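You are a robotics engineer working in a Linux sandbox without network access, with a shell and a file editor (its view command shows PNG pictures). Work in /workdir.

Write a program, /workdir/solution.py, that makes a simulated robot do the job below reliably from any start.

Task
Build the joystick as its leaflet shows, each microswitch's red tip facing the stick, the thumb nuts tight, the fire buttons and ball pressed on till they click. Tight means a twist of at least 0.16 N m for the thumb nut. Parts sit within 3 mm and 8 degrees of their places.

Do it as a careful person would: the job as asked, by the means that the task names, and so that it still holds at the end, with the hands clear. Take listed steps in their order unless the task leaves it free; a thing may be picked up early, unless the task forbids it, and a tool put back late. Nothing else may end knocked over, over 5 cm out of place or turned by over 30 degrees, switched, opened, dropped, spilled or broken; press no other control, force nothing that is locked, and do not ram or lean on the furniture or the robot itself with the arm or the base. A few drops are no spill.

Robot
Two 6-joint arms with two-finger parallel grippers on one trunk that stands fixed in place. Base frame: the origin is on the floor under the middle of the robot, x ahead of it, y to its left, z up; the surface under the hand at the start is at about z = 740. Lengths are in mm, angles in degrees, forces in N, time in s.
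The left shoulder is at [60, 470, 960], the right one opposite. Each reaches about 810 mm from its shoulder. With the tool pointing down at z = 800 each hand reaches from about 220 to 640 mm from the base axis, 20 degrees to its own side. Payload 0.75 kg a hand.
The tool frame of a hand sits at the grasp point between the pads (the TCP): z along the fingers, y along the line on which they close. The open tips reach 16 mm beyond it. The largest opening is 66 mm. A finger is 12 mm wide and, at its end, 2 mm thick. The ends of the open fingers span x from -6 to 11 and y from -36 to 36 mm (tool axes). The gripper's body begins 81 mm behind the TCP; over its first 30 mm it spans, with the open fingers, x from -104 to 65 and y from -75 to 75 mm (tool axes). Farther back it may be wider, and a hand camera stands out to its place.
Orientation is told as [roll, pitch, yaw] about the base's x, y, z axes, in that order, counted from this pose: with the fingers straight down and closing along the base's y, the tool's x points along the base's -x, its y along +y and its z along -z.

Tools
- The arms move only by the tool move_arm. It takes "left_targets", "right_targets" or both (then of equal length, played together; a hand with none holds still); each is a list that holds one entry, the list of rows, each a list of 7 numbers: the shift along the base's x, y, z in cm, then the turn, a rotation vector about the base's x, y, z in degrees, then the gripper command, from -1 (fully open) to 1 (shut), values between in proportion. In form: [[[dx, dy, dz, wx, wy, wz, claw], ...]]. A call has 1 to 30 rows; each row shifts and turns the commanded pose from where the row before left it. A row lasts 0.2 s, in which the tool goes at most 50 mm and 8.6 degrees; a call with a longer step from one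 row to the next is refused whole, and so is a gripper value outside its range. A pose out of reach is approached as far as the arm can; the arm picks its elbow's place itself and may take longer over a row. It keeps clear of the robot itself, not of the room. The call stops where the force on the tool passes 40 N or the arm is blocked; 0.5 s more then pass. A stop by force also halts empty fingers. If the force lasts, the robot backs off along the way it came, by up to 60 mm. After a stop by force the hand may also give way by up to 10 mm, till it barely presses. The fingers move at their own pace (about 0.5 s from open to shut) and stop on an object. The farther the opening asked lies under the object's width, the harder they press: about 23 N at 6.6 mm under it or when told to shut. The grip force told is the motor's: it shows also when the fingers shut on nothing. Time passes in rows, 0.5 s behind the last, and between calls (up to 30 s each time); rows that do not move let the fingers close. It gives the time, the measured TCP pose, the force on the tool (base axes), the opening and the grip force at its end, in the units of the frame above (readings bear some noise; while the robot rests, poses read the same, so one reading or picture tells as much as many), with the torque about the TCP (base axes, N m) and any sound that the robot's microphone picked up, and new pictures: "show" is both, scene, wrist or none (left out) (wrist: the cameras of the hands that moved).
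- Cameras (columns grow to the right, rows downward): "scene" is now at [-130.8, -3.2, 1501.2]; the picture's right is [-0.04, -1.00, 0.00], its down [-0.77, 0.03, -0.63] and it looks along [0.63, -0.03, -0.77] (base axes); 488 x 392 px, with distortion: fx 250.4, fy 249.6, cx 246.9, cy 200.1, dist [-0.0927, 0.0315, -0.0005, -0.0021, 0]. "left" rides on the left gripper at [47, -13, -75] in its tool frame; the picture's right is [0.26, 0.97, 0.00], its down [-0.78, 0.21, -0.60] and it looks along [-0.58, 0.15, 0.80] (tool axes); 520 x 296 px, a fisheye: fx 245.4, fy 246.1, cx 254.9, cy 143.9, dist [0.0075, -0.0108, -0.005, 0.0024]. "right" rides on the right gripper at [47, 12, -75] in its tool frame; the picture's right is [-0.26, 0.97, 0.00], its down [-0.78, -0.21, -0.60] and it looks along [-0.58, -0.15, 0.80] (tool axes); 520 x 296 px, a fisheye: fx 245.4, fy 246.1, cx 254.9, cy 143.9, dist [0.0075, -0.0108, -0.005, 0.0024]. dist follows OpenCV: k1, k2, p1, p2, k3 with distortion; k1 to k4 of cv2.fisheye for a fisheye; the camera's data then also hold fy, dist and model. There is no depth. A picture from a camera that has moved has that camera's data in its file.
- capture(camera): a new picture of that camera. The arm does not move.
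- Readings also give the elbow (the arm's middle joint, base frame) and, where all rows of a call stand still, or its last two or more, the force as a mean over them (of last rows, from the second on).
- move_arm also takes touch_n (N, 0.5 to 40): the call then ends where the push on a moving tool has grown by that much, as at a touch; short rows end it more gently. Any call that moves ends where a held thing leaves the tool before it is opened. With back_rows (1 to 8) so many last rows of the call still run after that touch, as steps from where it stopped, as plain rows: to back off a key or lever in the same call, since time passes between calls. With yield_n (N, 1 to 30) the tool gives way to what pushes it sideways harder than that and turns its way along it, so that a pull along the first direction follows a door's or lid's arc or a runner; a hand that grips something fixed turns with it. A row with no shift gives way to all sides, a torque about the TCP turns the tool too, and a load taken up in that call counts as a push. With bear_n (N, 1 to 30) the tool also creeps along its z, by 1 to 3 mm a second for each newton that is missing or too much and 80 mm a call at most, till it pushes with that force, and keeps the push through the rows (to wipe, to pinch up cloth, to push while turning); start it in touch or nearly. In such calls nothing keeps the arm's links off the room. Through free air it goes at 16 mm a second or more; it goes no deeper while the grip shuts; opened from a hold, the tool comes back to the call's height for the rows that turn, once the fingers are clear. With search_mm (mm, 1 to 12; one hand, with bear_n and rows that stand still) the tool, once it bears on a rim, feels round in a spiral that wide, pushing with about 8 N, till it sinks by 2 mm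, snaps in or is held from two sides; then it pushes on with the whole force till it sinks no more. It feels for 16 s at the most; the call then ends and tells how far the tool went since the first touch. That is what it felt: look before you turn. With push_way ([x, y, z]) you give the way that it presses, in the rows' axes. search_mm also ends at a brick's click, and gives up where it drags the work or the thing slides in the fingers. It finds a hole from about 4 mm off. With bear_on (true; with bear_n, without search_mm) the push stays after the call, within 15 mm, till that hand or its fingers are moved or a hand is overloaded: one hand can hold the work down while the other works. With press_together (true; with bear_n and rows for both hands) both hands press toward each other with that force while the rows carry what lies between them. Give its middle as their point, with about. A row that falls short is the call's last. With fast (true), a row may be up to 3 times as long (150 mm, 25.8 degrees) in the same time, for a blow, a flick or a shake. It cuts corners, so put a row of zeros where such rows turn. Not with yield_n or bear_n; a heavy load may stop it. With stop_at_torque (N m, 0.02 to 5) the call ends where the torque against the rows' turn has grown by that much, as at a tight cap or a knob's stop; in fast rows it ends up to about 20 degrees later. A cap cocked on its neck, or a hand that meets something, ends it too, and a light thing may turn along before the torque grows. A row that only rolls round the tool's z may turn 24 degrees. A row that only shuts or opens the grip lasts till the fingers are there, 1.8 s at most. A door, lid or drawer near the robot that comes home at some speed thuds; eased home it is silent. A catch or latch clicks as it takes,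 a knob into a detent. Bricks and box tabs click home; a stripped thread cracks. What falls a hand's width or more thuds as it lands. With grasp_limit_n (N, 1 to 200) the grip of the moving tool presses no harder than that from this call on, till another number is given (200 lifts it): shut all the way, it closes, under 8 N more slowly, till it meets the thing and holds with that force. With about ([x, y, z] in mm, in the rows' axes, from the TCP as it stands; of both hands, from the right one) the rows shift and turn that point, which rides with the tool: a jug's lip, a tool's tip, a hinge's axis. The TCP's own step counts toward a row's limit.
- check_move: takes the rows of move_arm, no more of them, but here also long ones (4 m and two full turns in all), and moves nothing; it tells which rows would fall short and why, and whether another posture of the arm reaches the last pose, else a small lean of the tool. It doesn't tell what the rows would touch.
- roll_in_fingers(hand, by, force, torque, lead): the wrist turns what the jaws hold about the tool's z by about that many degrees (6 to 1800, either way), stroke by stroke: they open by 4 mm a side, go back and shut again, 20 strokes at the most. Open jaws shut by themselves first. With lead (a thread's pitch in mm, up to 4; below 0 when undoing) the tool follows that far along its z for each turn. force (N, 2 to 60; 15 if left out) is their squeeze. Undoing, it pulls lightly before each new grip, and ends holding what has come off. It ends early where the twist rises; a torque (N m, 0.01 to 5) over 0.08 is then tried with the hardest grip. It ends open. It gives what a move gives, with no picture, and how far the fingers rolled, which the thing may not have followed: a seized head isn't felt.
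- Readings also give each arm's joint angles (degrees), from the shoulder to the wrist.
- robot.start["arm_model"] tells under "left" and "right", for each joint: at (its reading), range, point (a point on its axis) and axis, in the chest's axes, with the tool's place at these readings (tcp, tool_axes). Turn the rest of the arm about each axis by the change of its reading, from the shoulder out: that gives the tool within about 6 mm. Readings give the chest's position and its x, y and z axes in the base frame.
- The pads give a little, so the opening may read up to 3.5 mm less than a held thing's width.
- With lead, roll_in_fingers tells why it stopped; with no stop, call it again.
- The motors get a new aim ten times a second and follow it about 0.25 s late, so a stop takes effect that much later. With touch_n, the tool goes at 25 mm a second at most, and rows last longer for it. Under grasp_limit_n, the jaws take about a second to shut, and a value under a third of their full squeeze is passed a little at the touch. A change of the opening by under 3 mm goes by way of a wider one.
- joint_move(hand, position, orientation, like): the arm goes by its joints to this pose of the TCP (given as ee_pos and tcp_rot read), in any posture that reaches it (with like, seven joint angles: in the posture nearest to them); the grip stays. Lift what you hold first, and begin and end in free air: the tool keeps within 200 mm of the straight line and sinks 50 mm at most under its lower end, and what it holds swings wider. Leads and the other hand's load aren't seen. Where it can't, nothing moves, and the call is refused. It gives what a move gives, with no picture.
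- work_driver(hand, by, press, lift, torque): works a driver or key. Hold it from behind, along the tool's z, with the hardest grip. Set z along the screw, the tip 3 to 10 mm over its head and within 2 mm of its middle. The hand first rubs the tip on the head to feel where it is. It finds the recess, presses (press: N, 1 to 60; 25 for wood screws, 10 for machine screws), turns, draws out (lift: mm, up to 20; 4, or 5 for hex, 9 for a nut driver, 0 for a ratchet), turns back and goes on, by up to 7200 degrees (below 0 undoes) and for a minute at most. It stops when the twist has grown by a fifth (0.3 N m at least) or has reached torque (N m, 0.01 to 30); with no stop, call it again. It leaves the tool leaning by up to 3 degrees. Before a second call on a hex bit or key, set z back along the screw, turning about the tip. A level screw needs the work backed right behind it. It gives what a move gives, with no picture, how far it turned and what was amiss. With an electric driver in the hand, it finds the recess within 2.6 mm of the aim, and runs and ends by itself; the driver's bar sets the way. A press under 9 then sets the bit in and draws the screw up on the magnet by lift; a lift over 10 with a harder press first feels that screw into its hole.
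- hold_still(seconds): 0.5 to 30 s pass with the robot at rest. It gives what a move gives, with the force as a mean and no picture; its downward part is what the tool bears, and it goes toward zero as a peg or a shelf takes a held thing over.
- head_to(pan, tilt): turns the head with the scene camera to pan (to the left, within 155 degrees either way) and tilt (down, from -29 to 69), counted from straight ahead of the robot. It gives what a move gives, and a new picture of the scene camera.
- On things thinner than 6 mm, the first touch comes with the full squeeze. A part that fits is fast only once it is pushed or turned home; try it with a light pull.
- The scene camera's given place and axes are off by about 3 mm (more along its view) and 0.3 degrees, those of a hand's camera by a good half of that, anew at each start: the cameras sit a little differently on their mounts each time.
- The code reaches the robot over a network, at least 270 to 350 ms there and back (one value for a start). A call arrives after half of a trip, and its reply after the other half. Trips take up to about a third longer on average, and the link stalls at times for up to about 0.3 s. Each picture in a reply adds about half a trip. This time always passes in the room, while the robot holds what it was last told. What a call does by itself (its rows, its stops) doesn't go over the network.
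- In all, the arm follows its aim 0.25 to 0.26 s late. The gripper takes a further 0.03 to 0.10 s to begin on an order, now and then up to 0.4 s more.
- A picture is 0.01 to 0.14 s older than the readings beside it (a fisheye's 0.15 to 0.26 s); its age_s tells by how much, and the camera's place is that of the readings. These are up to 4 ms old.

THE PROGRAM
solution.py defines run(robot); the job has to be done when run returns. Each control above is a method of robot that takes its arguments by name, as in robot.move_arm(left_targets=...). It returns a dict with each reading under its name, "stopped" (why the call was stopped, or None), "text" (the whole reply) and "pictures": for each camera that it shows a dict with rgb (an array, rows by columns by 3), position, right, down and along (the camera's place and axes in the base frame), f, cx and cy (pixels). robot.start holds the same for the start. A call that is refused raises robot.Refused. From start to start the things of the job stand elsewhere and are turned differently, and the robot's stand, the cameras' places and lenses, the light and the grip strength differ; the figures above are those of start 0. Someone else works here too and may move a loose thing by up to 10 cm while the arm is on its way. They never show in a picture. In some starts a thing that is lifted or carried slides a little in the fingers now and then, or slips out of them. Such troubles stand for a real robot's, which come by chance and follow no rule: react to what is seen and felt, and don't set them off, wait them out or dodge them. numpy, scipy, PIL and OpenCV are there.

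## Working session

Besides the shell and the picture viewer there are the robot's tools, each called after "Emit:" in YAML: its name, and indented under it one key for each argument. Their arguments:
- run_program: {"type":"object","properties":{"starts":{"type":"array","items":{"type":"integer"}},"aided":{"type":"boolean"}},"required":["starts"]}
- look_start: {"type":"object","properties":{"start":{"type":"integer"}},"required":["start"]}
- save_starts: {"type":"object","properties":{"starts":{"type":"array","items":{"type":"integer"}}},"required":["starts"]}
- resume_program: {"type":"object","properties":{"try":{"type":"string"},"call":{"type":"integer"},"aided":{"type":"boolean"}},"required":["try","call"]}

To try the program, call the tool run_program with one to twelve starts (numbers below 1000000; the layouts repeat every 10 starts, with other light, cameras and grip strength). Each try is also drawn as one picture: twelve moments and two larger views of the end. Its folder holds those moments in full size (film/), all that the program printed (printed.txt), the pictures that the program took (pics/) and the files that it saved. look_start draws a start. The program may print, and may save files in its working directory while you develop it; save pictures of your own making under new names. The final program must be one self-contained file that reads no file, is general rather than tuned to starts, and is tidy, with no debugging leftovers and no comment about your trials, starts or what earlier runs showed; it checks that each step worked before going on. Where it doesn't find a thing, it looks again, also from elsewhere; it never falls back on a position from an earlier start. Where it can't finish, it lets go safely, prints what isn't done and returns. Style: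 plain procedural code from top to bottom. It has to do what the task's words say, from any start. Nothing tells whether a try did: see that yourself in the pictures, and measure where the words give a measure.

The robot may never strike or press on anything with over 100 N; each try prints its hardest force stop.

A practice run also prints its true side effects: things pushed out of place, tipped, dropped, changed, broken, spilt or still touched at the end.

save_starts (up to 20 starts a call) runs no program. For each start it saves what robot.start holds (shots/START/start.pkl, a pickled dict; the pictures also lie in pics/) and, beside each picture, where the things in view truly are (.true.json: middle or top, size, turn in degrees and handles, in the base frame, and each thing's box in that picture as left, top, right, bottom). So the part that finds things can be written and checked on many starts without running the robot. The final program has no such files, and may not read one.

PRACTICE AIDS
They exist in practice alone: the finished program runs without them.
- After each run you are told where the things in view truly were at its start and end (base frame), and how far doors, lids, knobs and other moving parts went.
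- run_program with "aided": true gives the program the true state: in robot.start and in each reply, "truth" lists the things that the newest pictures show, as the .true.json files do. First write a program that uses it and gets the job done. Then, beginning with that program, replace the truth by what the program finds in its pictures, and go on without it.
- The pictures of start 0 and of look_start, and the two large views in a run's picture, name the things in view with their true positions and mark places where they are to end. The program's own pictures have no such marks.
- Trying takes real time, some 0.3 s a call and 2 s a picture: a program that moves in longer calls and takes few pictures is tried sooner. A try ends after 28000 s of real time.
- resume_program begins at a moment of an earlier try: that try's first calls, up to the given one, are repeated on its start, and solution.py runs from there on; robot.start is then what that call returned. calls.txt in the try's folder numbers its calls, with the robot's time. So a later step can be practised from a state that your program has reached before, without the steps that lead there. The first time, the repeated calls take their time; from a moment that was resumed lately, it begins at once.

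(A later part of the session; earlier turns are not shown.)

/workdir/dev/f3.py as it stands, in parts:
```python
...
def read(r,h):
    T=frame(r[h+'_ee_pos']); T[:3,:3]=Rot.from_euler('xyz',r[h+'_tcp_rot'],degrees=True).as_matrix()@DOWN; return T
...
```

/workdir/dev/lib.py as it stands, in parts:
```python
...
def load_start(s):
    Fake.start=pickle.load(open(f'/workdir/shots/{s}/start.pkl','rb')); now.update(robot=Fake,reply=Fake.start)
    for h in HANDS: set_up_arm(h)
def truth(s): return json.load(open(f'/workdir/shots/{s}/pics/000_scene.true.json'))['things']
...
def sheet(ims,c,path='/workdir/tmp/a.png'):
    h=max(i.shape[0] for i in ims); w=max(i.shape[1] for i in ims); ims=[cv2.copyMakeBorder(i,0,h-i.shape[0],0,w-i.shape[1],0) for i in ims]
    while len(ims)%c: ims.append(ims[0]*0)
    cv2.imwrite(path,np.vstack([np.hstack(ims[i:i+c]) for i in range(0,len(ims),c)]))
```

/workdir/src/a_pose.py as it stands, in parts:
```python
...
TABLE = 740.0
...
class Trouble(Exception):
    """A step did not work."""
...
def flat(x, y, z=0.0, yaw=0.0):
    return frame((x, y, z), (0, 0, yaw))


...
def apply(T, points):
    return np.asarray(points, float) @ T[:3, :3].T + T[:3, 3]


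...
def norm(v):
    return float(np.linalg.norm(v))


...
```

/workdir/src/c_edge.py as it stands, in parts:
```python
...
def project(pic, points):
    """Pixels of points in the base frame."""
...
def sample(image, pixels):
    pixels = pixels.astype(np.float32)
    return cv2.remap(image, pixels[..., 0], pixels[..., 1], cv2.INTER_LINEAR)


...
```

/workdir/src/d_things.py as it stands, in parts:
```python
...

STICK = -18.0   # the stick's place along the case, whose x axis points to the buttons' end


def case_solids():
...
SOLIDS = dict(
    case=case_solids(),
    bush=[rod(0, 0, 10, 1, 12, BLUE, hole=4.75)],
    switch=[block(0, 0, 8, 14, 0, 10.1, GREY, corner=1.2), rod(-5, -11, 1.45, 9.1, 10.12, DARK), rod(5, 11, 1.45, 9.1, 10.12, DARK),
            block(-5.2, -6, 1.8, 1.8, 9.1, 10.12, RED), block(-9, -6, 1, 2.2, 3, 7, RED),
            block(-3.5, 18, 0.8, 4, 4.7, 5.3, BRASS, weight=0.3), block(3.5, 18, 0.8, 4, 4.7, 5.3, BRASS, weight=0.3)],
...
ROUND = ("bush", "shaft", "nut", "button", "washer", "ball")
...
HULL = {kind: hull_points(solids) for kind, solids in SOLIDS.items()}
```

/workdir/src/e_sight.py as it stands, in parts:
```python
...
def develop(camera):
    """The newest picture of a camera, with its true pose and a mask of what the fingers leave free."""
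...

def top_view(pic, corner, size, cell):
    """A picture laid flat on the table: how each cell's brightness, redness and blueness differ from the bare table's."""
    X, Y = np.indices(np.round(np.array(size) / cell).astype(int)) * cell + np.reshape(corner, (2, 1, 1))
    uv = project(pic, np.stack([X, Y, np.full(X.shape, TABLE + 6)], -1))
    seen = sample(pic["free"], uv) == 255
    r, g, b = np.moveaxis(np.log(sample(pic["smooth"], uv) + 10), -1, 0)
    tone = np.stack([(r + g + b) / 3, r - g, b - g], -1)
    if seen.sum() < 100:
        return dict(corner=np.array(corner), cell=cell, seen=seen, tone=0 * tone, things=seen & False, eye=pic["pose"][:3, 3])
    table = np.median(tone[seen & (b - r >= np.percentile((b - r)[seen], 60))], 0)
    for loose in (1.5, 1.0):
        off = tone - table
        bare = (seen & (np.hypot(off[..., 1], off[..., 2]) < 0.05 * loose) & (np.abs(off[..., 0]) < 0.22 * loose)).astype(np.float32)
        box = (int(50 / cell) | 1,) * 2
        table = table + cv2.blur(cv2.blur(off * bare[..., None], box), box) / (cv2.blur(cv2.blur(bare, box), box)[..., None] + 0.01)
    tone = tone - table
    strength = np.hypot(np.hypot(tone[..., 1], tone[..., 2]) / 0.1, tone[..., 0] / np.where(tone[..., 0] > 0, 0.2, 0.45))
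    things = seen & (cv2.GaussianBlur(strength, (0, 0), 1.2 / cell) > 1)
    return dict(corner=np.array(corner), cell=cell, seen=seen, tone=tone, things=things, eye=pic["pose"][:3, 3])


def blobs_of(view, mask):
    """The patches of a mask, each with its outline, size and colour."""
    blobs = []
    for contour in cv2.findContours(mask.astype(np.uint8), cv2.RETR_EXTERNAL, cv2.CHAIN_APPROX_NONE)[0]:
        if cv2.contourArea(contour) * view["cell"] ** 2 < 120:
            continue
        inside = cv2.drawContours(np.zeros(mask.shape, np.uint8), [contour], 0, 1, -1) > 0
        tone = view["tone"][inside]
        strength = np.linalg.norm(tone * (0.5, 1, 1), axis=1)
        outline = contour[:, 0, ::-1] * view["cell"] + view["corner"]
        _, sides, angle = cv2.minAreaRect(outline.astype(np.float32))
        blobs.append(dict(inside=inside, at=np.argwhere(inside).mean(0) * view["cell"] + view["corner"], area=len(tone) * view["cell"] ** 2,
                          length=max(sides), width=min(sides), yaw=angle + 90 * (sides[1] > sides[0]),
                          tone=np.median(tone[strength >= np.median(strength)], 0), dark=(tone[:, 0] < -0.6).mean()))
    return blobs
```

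View /workdir/tmp/a.png

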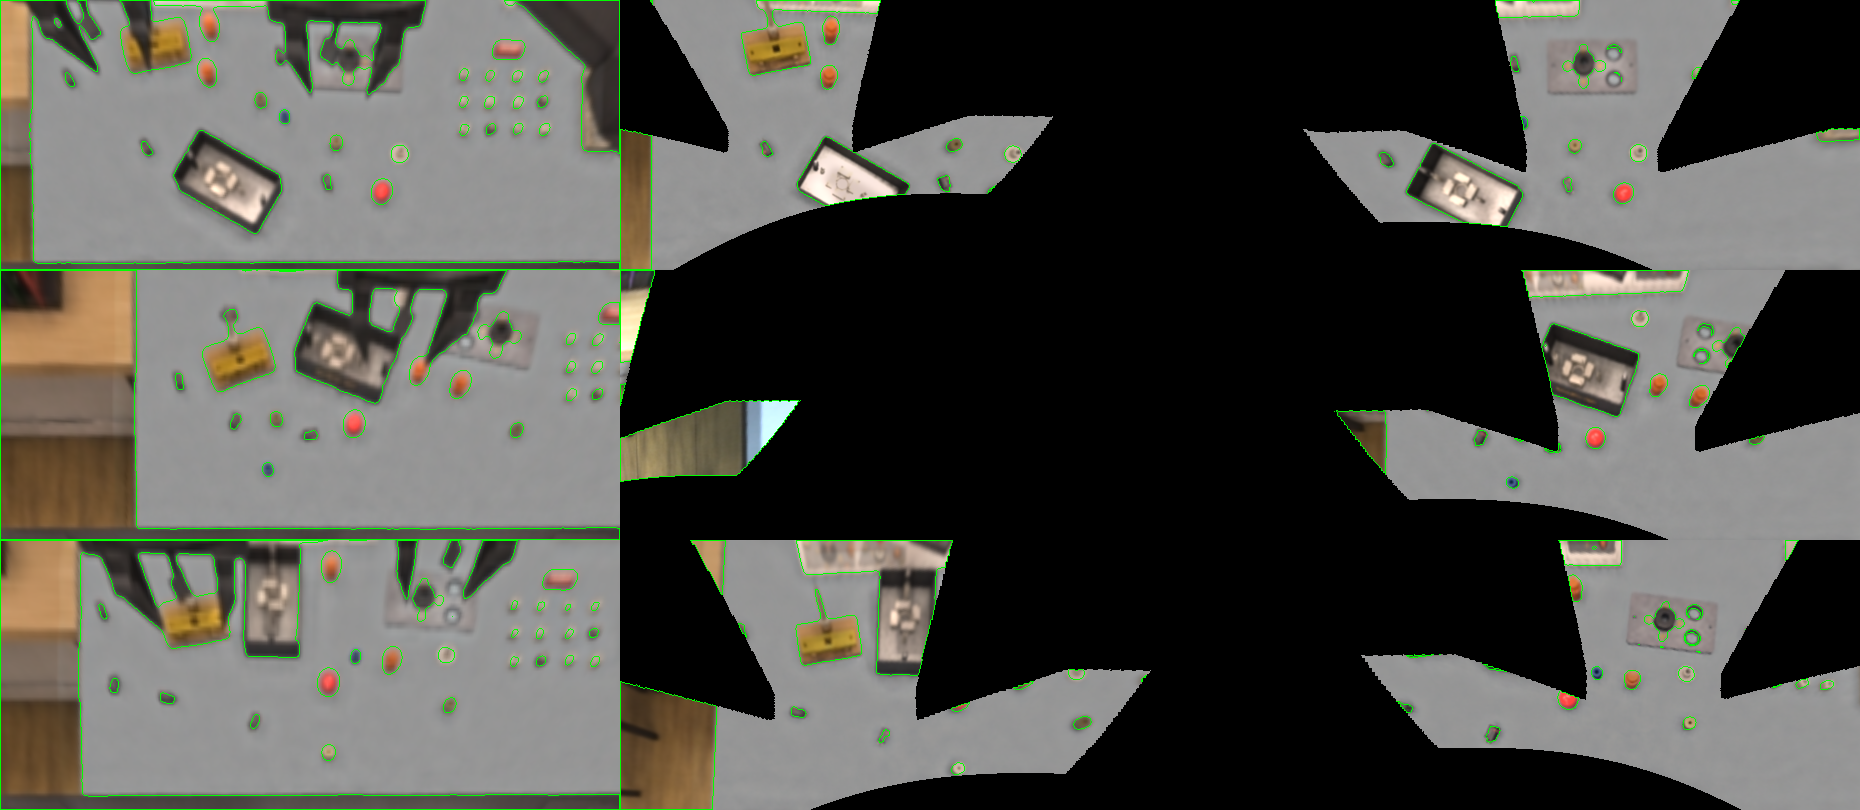

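```bash
cd /workdir; python3 - <<'E'
s=open('src/e_sight.py').read()
i=s.index('def top_view')
s=s[:i]+'''def top_view(pic, corner, size, cell):
    """A picture laid flat on the table, with masks of what differs from the bare table in brightness, redness or blueness."""
    X, Y = np.indices(np.round(np.array(size) / cell).astype(int)) * cell + np.reshape(corner, (2, 1, 1))
    uv = project(pic, np.stack([X, Y, np.full(X.shape, TABLE + 6)], -1))
    seen = sample(pic["free"], uv) == 255
    if seen.sum() < 100:
        raise Trouble("the place is out of sight")
    r, g, b = np.moveaxis(np.log(sample(pic["smooth"], uv) + 10), -1, 0)
    tone = np.stack([(r + g + b) / 3, r - g, b - g], -1)
    tone -= np.median(tone[seen & (b - r >= np.percentile((b - r)[seen], 60))], 0)
    box = (int(60 / cell) | 1,) * 2
    for limit in (0.3, 0.2):
        bare = (seen & (np.hypot(tone[..., 1], tone[..., 2]) < 0.045) & (np.abs(tone[..., 0]) < limit)).astype(np.float32)
        tone -= cv2.blur(cv2.blur(tone * bare[..., None], box), box) / (cv2.blur(cv2.blur(bare, box), box)[..., None] + 0.02)
    light, red, blue = np.moveaxis(cv2.GaussianBlur(tone, (0, 0), 1.2 / cell), -1, 0)
    masks = dict(any=np.hypot(np.hypot(red, blue) / 0.065, light / np.where(light > 0, 0.2, 0.5)) > 1,
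                 dark=(light < -0.45) & (np.hypot(red, blue) < 0.25), vivid=np.hypot(red, blue) > 0.22, yellow=blue + red < -0.5)
    return dict(corner=np.array(corner), cell=cell, seen=seen, tone=tone, masks={name: m & seen for name, m in masks.items()})


def blobs_in(view):
    """The patches of a top view, each with its place, direction and looks."""
    blobs = []
    for mask in view["masks"].values():
        contours, nesting = cv2.findContours(mask.astype(np.uint8), cv2.RETR_CCOMP, cv2.CHAIN_APPROX_NONE)
        for i, contour in enumerate(contours):
            if nesting[0, i, 3] >= 0 or not 100 < cv2.contourArea(contour) * view["cell"] ** 2 < 50000:
                continue
            tone = view["tone"][cv2.drawContours(np.zeros(mask.shape, np.uint8), [contour], 0, 1, -1) > 0]
            strength = np.linalg.norm(tone * (0.5, 1, 1), axis=1)
            at, sides, angle = cv2.minAreaRect((contour[:, 0, ::-1] * view["cell"] + view["corner"]).astype(np.float32))
            looks = np.r_[np.log(np.sort(sides)[::-1] + view["cell"]), np.median(tone[strength >= np.median(strength)], 0)]
            blobs.append(dict(at=np.array(at), yaw=angle + 90 * (sides[1] > sides[0]), looks=looks))
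    return blobs


# Length, width, brightness, redness and blueness of each thing in a top view, and how much they vary.
LOOKS = dict(
    case=((198, 124, -0.9, 0.08, -0.04), (0.07, 0.1, 0.25, 0.08, 0.08)),
    cover=((186, 112, -0.25, 0.09, -0.03), (0.07, 0.09, 0.2, 0.06, 0.06)),
    gate=((110, 34, -0.15, 0.28, -1.15), (0.12, 0.3, 0.4, 0.15, 0.25)),
    bush=((28, 24, -0.62, -0.24, 0.33), (0.25, 0.25, 0.3, 0.1, 0.11)),
    switch=((35, 22, -0.58, 0.08, -0.02), (0.15, 0.18, 0.18, 0.05, 0.05)),
    nut=((34, 29, -0.2, 0.16, -0.31), (0.2, 0.15, 0.3, 0.06, 0.09)),
    button=((52, 38, -0.35, 0.62, -0.5), (0.25, 0.2, 0.3, 0.13, 0.16)),
    washer=((39, 38, 0.13, 0.12, -0.11), (0.11, 0.11, 0.13, 0.05, 0.06)),
    ball=((50, 43, -0.62, 1.15, -0.07), (0.2, 0.15, 0.25, 0.25, 0.12)),
)


def unlikeness(kind, blob):
    usual, spread = LOOKS[kind]
    return float(np.square((blob["looks"] - np.r_[np.log(usual[:2]), usual[2:]]) / spread).sum())


def align(pic, view, kind, guess, turns, radius):
    """Shift and turn a guess on the table till the thing's silhouette covers its patch in a top view."""
    mask = view["masks"]["yellow" if kind == "gate" else "any"]
    signed = np.where(mask, 1, -1).astype(np.float32) * view["seen"]
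    eye, cell = pic["pose"][:3, 3], view["cell"]
    away = np.linalg.norm(np.moveaxis(np.indices(mask.shape), 0, -1) * cell + view["corner"] - guess[:2, 3], axis=-1)
    half, options = int(np.abs(HULL[kind]).max() * 1.6 / cell) + 8, []
    for turn in turns:
        T = guess @ flat(0, 0, 0, turn)
        X = apply(T, HULL[kind])
        shadow = eye[:2] + (X[:, :2] - eye[:2]) * (TABLE + 6 - eye[2]) / (X[:, 2:] - eye[2])
        outline = cv2.convexHull(((shadow - T[:2, 3]) / cell + half)[:, ::-1].round().astype(np.int32))
        stencil = cv2.fillConvexPoly(np.zeros((2 * half + 1,) * 2, np.float32), outline, 1.0)
        stencil = 1.5 * stencil - 0.5 * cv2.dilate(stencil, np.ones((9, 9)))
        score = cv2.filter2D(signed, -1, stencil, borderType=cv2.BORDER_CONSTANT) - away / cell
        best = np.unravel_index(np.where(away <= radius, score, -np.inf).argmax(), score.shape)
        T[:2, 3] = np.array(best) * cell + view["corner"]
        options.append((score[best], T))
    return max(options, key=lambda option: option[0])[1]


def locate(pic, kind, near, yaw=None, doubt=(8, 8, 1.5, 0.4, 0.4, 8)):
    """The pose of a thing that lies on the table within a hand's width or so of a place, and how well it fits."""
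    big = kind in ("case", "cover", "gate")
    view = top_view(pic, np.array(near) - (220 if big else 140), (440, 440) if big else (280, 280), 2.0 if big else 1.0)
    if big:
        starts = [(flat(*near, TABLE + GATE_HEIGHT * (kind == "gate"), yaw), 70)]
    else:
        ranked = sorted(blobs_in(view), key=lambda b: unlikeness(kind, b) + norm(b["at"] - near) / 8)
        starts = [(flat(*b["at"], TABLE, b["yaw"]), 20) for b in ranked[:3] if unlikeness(kind, b) < 22]
    best = (None, 0.0, None)
    for guess, radius in starts:
        guess = align(pic, view, kind, guess, [0] if kind in ROUND else range(-16, 17, 4), radius)
        for turn in [0] if kind in ROUND + ("gate",) else (0, 180):
            found = fit(pic, SOLIDS[kind], guess @ flat(0, 0, 0, turn), doubt, (10, 7, 5, 3, 2, 2))
            best = max(best, found, key=lambda f: f[1])
        if best[1] > 0.6:
            break
    return best


'''
open('src/e_sight.py','w').write(s)
s=open('src/d_things.py').read()
s=s.replace("""buttons' end
""","""buttons' end
GATE_HEIGHT = 18.0   # the gate plate lies this high on its rest
""")
open('src/d_things.py','w').write(s)
E
cat > dev/v1.py <<'E'
from lib import *
import collections,time
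K={'joystick case':'case','joystick cover':'cover','gate plate':'gate','centring bush':'bush','microswitch':'switch','thumb nut':'nut','fire button':'button','dust washer':'washer','ball top':'ball'}
ims=[]
for s in range(10):
    load_start(s); p=develop('scene')
    v=top_view(p,(200,-620),(540,1240),2.); B=blobs_in(v); T=truth(s); out=[]
    im=np.where(v['seen'][...,None],np.clip(150*np.exp(v['tone'][...,:1]+np.stack([v['tone'][...,2],0*v['tone'][...,0],v['tone'][...,1]],-1)),0,255),0).astype(np.uint8)
    cv2.drawContours(im,cv2.findContours(v['masks']['any'].astype(np.uint8),cv2.RETR_LIST,cv2.CHAIN_APPROX_NONE)[0],-1,(0,255,0),1); ims.append(im[::-1,::-1])
    for k in LOOKS:
        ts=[t for t in T if K.get(t['name'])==k]
        good=[min([unlikeness(k,b) for b in B if norm(b['at']-t['centre'][:2])<25]+[99]) for t in ts]
        bad=min([unlikeness(k,b) for b in B if all(norm(b['at']-t['centre'][:2])>25 for t in ts)]+[99])
        out.append(k+':'+','.join('%.0f'%min(g,99) for g in good)+'/%.0f'%bad)
    print(s,*out)
sheet(ims[:9],3)
E
cd dev; time python3 v1.py
```

```text
0 case:1/26 cover:99/15 gate:14/18 bush:2/20 switch:2,2,1,99/3 nut:2,1/7 button:1,0/8 washer:1/11 ball:0/11
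1 case:99/10 cover:99/36 gate:99/7 bush:3/17 switch:1,2,4,1/3 nut:2,2/7 button:1,0/7 washer:1/13 ball:0/9
2 case:99/15 cover:99/35 gate:99/9 bush:2/18 switch:2,1,1,0/3 nut:2,2/7 button:0,0/7 washer:1/6 ball:0/10
3 case:1/1 cover:12/22 gate:99/3 bush:3/19 switch:99,1,1,3/2 nut:3,99/6 button:1,1/7 washer:1/10 ball:0/9
4 case:99/99 cover:99/99 gate:2/13 bush:2/22 switch:0,3,0/2 nut:3,2/7 button:0,0/8 washer:99/12 ball:1/9
5 case:5/23 cover:99/35 gate:2/29 bush:2/18 switch:1,1,2,2/2 nut:1,0/6 button:1,1/7 washer:1/8 ball:0/10
6 case:99/9 cover:99/31 gate:14/14 bush:4/16 switch:20,5,5,4/3 nut:3,3/9 button:1,1/9 washer:2/8 ball:1/12
7 case:99/5 cover:99/28 gate:99/3 bush:3/18 switch:2,1,0,2/3 nut:31,3/7 button:0,1/8 washer:1/11 ball:1/11
8 case:4/24 cover:99/11 gate:2/19 bush:4/15 switch:8,5,2,3/2 nut:21,5/9 button:1,1/12 washer:1/21 ball:1/10
9 case:99/5 cover:99/12 gate:99/2 bush:3/17 switch:3,1,2,0/2 nut:3,3/10 button:4,99/1 washer:1/5 ball:1/14
real	0m1.944s
user	0m1.753s
sys	0m0.233s
```

View /workdir/tmp/a.png

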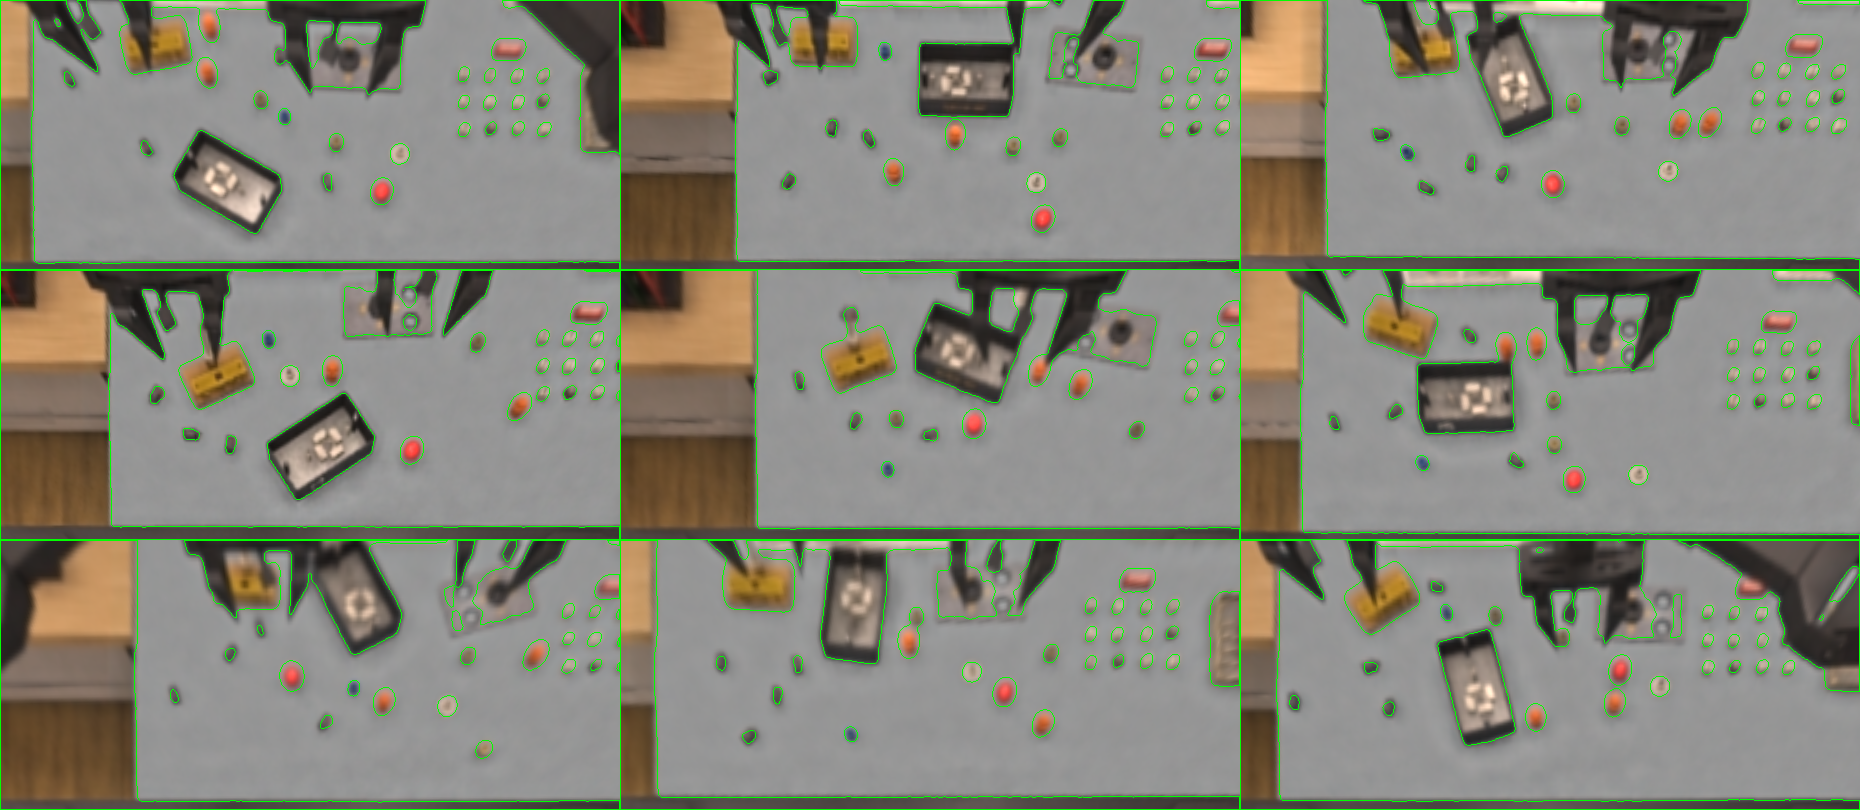

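```bash
cd /workdir; ls; cat build.sh; wc -l src/*.py dev/*.py
```

```text
build.sh
dev
pics
runs
shots
solution.py
src
start0
tmp
#!/bin/bash
# usage: build.sh [dev file]
cd /workdir; cat src/[a-z]_*.py $1 > solution.py
   72 src/a_pose.py
  158 src/b_arm.py
  194 src/c_edge.py
   55 src/d_things.py
  155 src/e_sight.py
   45 dev/arm0.py
   28 dev/base.py
   46 dev/calib.py
   32 dev/e1.py
   41 dev/e2.py
   15 dev/e3.py
   22 dev/f1.py
    7 dev/f2.py
   53 dev/f3.py
   24 dev/k1.py
   22 dev/k2.py
   12 dev/k3.py
   18 dev/lay.py
   20 dev/lib.py
   35 dev/m1.py
   24 dev/m2.py
   46 dev/m3.py
    7 dev/m4.py
   18 dev/mont.py
    9 dev/o1.py
   10 dev/o2.py
   33 dev/t1.py
   22 dev/t2.py
  209 dev/track.py
   14 dev/u1.py
    6 dev/u2.py
   16 dev/v1.py
   19 dev/vis0.py
 1487 total
```

```bash
cd /workdir; cat src/a_pose.py src/b_arm.py
```

```text
"""Builds the joystick of the leaflet. Lengths are in mm, angles in degrees, poses 4 x 4 in the base frame."""
import cv2
import numpy as np
from scipy.optimize import least_squares
from scipy.spatial.transform import Rotation

TABLE = 740.0
HANDS = ("left", "right")
UP = np.array([0.0, 0.0, 1.0])


class Trouble(Exception):
    """A step did not work."""


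# ------------------------------------------------------------------------------------------ poses

def frame(shift=(0, 0, 0), turn=(0, 0, 0)):
    """The pose of a shift and a rotation vector."""
    T = np.eye(4)
    T[:3, :3] = cv2.Rodrigues(np.radians(np.array(turn, float)))[0]
    T[:3, 3] = shift
    return T


def flat(x, y, z=0.0, yaw=0.0):
    return frame((x, y, z), (0, 0, yaw))


def inv(T):
    out = np.eye(4)
    out[:3, :3] = T[:3, :3].T
    out[:3, 3] = -T[:3, :3].T @ T[:3, 3]
    return out


def apply(T, points):
    return np.asarray(points, float) @ T[:3, :3].T + T[:3, 3]


def turn_of(T):
    return Rotation.from_matrix(T[:3, :3]).as_rotvec(degrees=True)


def six(T):
    return np.r_[T[:3, 3], turn_of(T)]


def yaw_of(T):
    return np.degrees(np.arctan2(T[1, 0], T[0, 0]))


def tilt_of(T):
    return np.degrees(np.arccos(np.clip(T[2, 2], -1, 1)))


def raised(T, height):
    return flat(0, 0, height) @ T


def wrap(angle):
    return (angle + 180) % 360 - 180


def norm(v):
    return float(np.linalg.norm(v))


def unit(v):
    return v / (np.linalg.norm(v, axis=-1, keepdims=True) + 1e-12)


# ------------------------------------------------------------------------------------------- arms
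# An arm's six angles: heading, pitch of the upper arm, elbow bend, forearm roll, wrist bend, tool roll.

FRICTION = np.array([0.14, 1.15, 0.4, 0.13, 0.22, 0.18])   # how far a joint trails its command
SOFTNESS = np.array([0.7, 0.7, 0.7, 5.0, 5.0, 5.0])        # how far it gives way, degrees per N m
FINGERS_DOWN = np.diag([-1.0, 1.0, -1.0])
arms = {}
now = {}


def spin(axis, angle):
    """Rotation matrices about one of the axes, for an array of angles."""
    c, s = np.cos(np.radians(angle)), np.sin(np.radians(angle))
    i, j = (axis + 1) % 3, (axis + 2) % 3
    R = np.zeros(np.shape(angle) + (3, 3))
    R[..., axis, axis], R[..., i, i], R[..., j, j], R[..., i, j], R[..., j, i] = 1, c, c, -s, s
    return R


def links(hand, q):
    """Elbow, wrist and tool pose at joint angles q (one set or many)."""
    arm, q = arms[hand], np.asarray(q, float)
    upper = spin(2, q[..., 0]) @ spin(1, q[..., 1])
    fore = upper @ spin(1, q[..., 2])
    R = fore @ spin(0, q[..., 3]) @ spin(1, q[..., 4]) @ spin(0, q[..., 5]) @ spin(1, 90.0)
    elbow = arm["shoulder"] + arm["lengths"][0] * upper[..., 0]
    wrist = elbow + arm["lengths"][1] * fore[..., 0]
    T = np.zeros(q.shape[:-1] + (4, 4))
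    T[..., :3, :3], T[..., :3, 3], T[..., 3, 3] = R, wrist + arm["lengths"][2] * R[..., 2], 1
    return elbow, wrist, T


def forward(hand, q):
    return links(hand, q)[2]


def solve(hand, T):
    """Joint angles for tool poses; the elbow's bend is negative where the arm is too short."""
    a, b, c = arms[hand]["lengths"]
    v = T[..., :3, 3] - c * T[..., :3, 2] - arms[hand]["shoulder"]
    span = np.linalg.norm(v, axis=-1)
    bend = np.arccos(np.clip((span**2 - a * a - b * b) / (2 * a * b), -1, 1))
    heading = np.degrees(np.arctan2(v[..., 1], v[..., 0]))
    pitch = np.degrees(-np.arcsin(v[..., 2] / span) - np.arctan2(b * np.sin(bend), a + b * np.cos(bend)))
    bend = np.degrees(bend)
    M = np.swapaxes(spin(2, heading) @ spin(1, pitch + bend), -1, -2) @ T[..., :3, :3] @ spin(1, -90.0)
    wrist = np.degrees([np.arctan2(M[..., 1, 0], -M[..., 2, 0]), np.arccos(np.clip(M[..., 0, 0], -1, 1)),
                        np.arctan2(M[..., 0, 1], M[..., 0, 2])])
    return np.stack([heading, pitch, bend - np.maximum(span - a - b, 0), *wrist], -1)


def jacobian(hand, q, point=(0, 0, 0)):
    """Shift of a point that rides with the tool, and turn of the tool, per degree of each joint."""
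    T = forward(hand, q + np.vstack([np.zeros(6), 0.01 * np.eye(6)]))
    return np.array([np.r_[apply(M, point) - apply(T[0], point), turn_of(M @ inv(T[0]))] for M in T[1:]]).T / 0.01


def read_pose(hand):
    T = frame(now["reply"][hand + "_ee_pos"])
    T[:3, :3] = Rotation.from_euler("xyz", now["reply"][hand + "_tcp_rot"], degrees=True).as_matrix() @ FINGERS_DOWN
    return T


def read_joints(hand):
    return solve(hand, read_pose(hand))


def joints(hand):
    """The true joint angles: the motors' readings plus their calibrated offsets."""
    return read_joints(hand) + arms[hand]["offset"]


def tool(hand):
    return forward(hand, joints(hand))


def opening(hand):
    return now["reply"][hand + "_gripper_width"]


def set_up_arm(hand):
    start = now["robot"].start
    model = start["arm_model"][hand]
    point = np.array(model["point"] + [model["tcp"]])[[1, 3, 5, 7]]
    arms[hand] = arm = dict(shoulder=point[0] + np.round(start["chest position"], -1), side=np.sign(point[0, 1]),
                            lengths=np.linalg.norm(np.diff(point, axis=0), axis=1), offset=np.zeros(6), claw=-1.0, held=None)
    arm["command"] = read_joints(hand)
    limits = np.delete(np.array(model["range"]), 2, 0)
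    zero = (arm["command"] - np.delete(model["at"], 2)) * [0, 1, 1, 0, 1, 0]
    arm["low"], arm["high"] = limits[:, 0] + zero, limits[:, 1] + zero
    arm["low"][2], arm["low"][4] = 12, 8


def slack(hand, q):
    """How many degrees true joint angles keep from the nearest limit."""
    arm = arms[hand]
    reading = q - arm["offset"]
    return np.minimum(reading - arm["low"], arm["high"] - reading).min(-1)


def call(name, **arguments):
    now["reply"] = getattr(now["robot"], name)(**arguments)
    return now["reply"]


def drive(hand, commands, pressing=False, pace=1.0, show="none", **options):
    """Play commanded joint angles, in rows short enough for the arm. Tells whether they all ran."""
    arm = arms[hand]
    rows, last = [], arm["command"]
    for q in np.clip(commands, arm["low"] - 3, arm["high"] - 0.2):
        for count in range(1, 400):
            T = forward(hand, np.linspace(last, q, count + 1))
            shift = np.diff(T[:, :3, 3], axis=0)
            turn = Rotation.from_matrix(T[1:, :3, :3] @ np.swapaxes(T[:-1, :3, :3], 1, 2)).as_rotvec(degrees=True)
            if np.linalg.norm(shift, axis=1).max() < 40 * pace and np.linalg.norm(turn, axis=1).max() < 8.4:
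                break
        rows += np.c_[shift / 10, turn, np.full(count, arm["claw"])].tolist()
        last = q
    for first in range(0, len(rows), 30):
        reply = call("move_arm", **{hand + "_targets": [rows[first:first + 30]]},
                     show=show if first + 30 >= len(rows) else "none", **options)
        if reply["stopped"] or "out of reach" in reply["text"]:
            arm["command"] = read_joints(hand)
            return False
    reading = read_joints(hand)
    arm["command"] = last if pressing else reading + np.clip(last - reading, -0.6 * FRICTION, 0.6 * FRICTION)
    return True


def step_to(hand, path, **options):
    """Go through true joint angles: each joint is led by its friction, which is taken off again at the end."""
    arm = arms[hand]
    path = np.vstack([read_joints(hand), np.atleast_2d(path) - arm["offset"]])
    lead, commands = np.zeros(6), []
    for before, q in zip(path, path[1:]):
        lead = np.where(np.abs(q - before) > 0.02, np.sign(q - before) * FRICTION, lead)
        commands.append(q + lead)
    return drive(hand, commands + [commands[-1], path[-1]], **options)


def settle(hand, goal, within=0.5, point=(0, 0, 0), tries=5):
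    """Bring a point that rides with the tool to its place in the goal pose; the wrist makes the small amends."""
    for _ in range(tries):
        q = joints(hand)
        T = forward(hand, q)
        error = np.r_[apply(goal, point) - apply(T, point), turn_of(goal @ inv(T))]
        if norm(error[:2]) < within and abs(error[2]) < 0.5 + within and norm(error[3:]) < 0.6 + within:
            return True
        wanted = solve(hand, goal) - q
        free = np.abs(wanted) > [0.3, 0, 0.4, 0, 0, 0]
        free[1] = free[2] or abs(error[2]) > 0.5
        weight = np.array([1, 1, 1, 0.2, 0.2, 1])
        change = np.zeros(6)
        change[free] = np.linalg.lstsq(jacobian(hand, q, point)[:, free] * weight[:, None], error * weight, rcond=None)[0]
        step_to(hand, q + (wanted if np.abs(wanted).max() > 2 else change))
    return False
```

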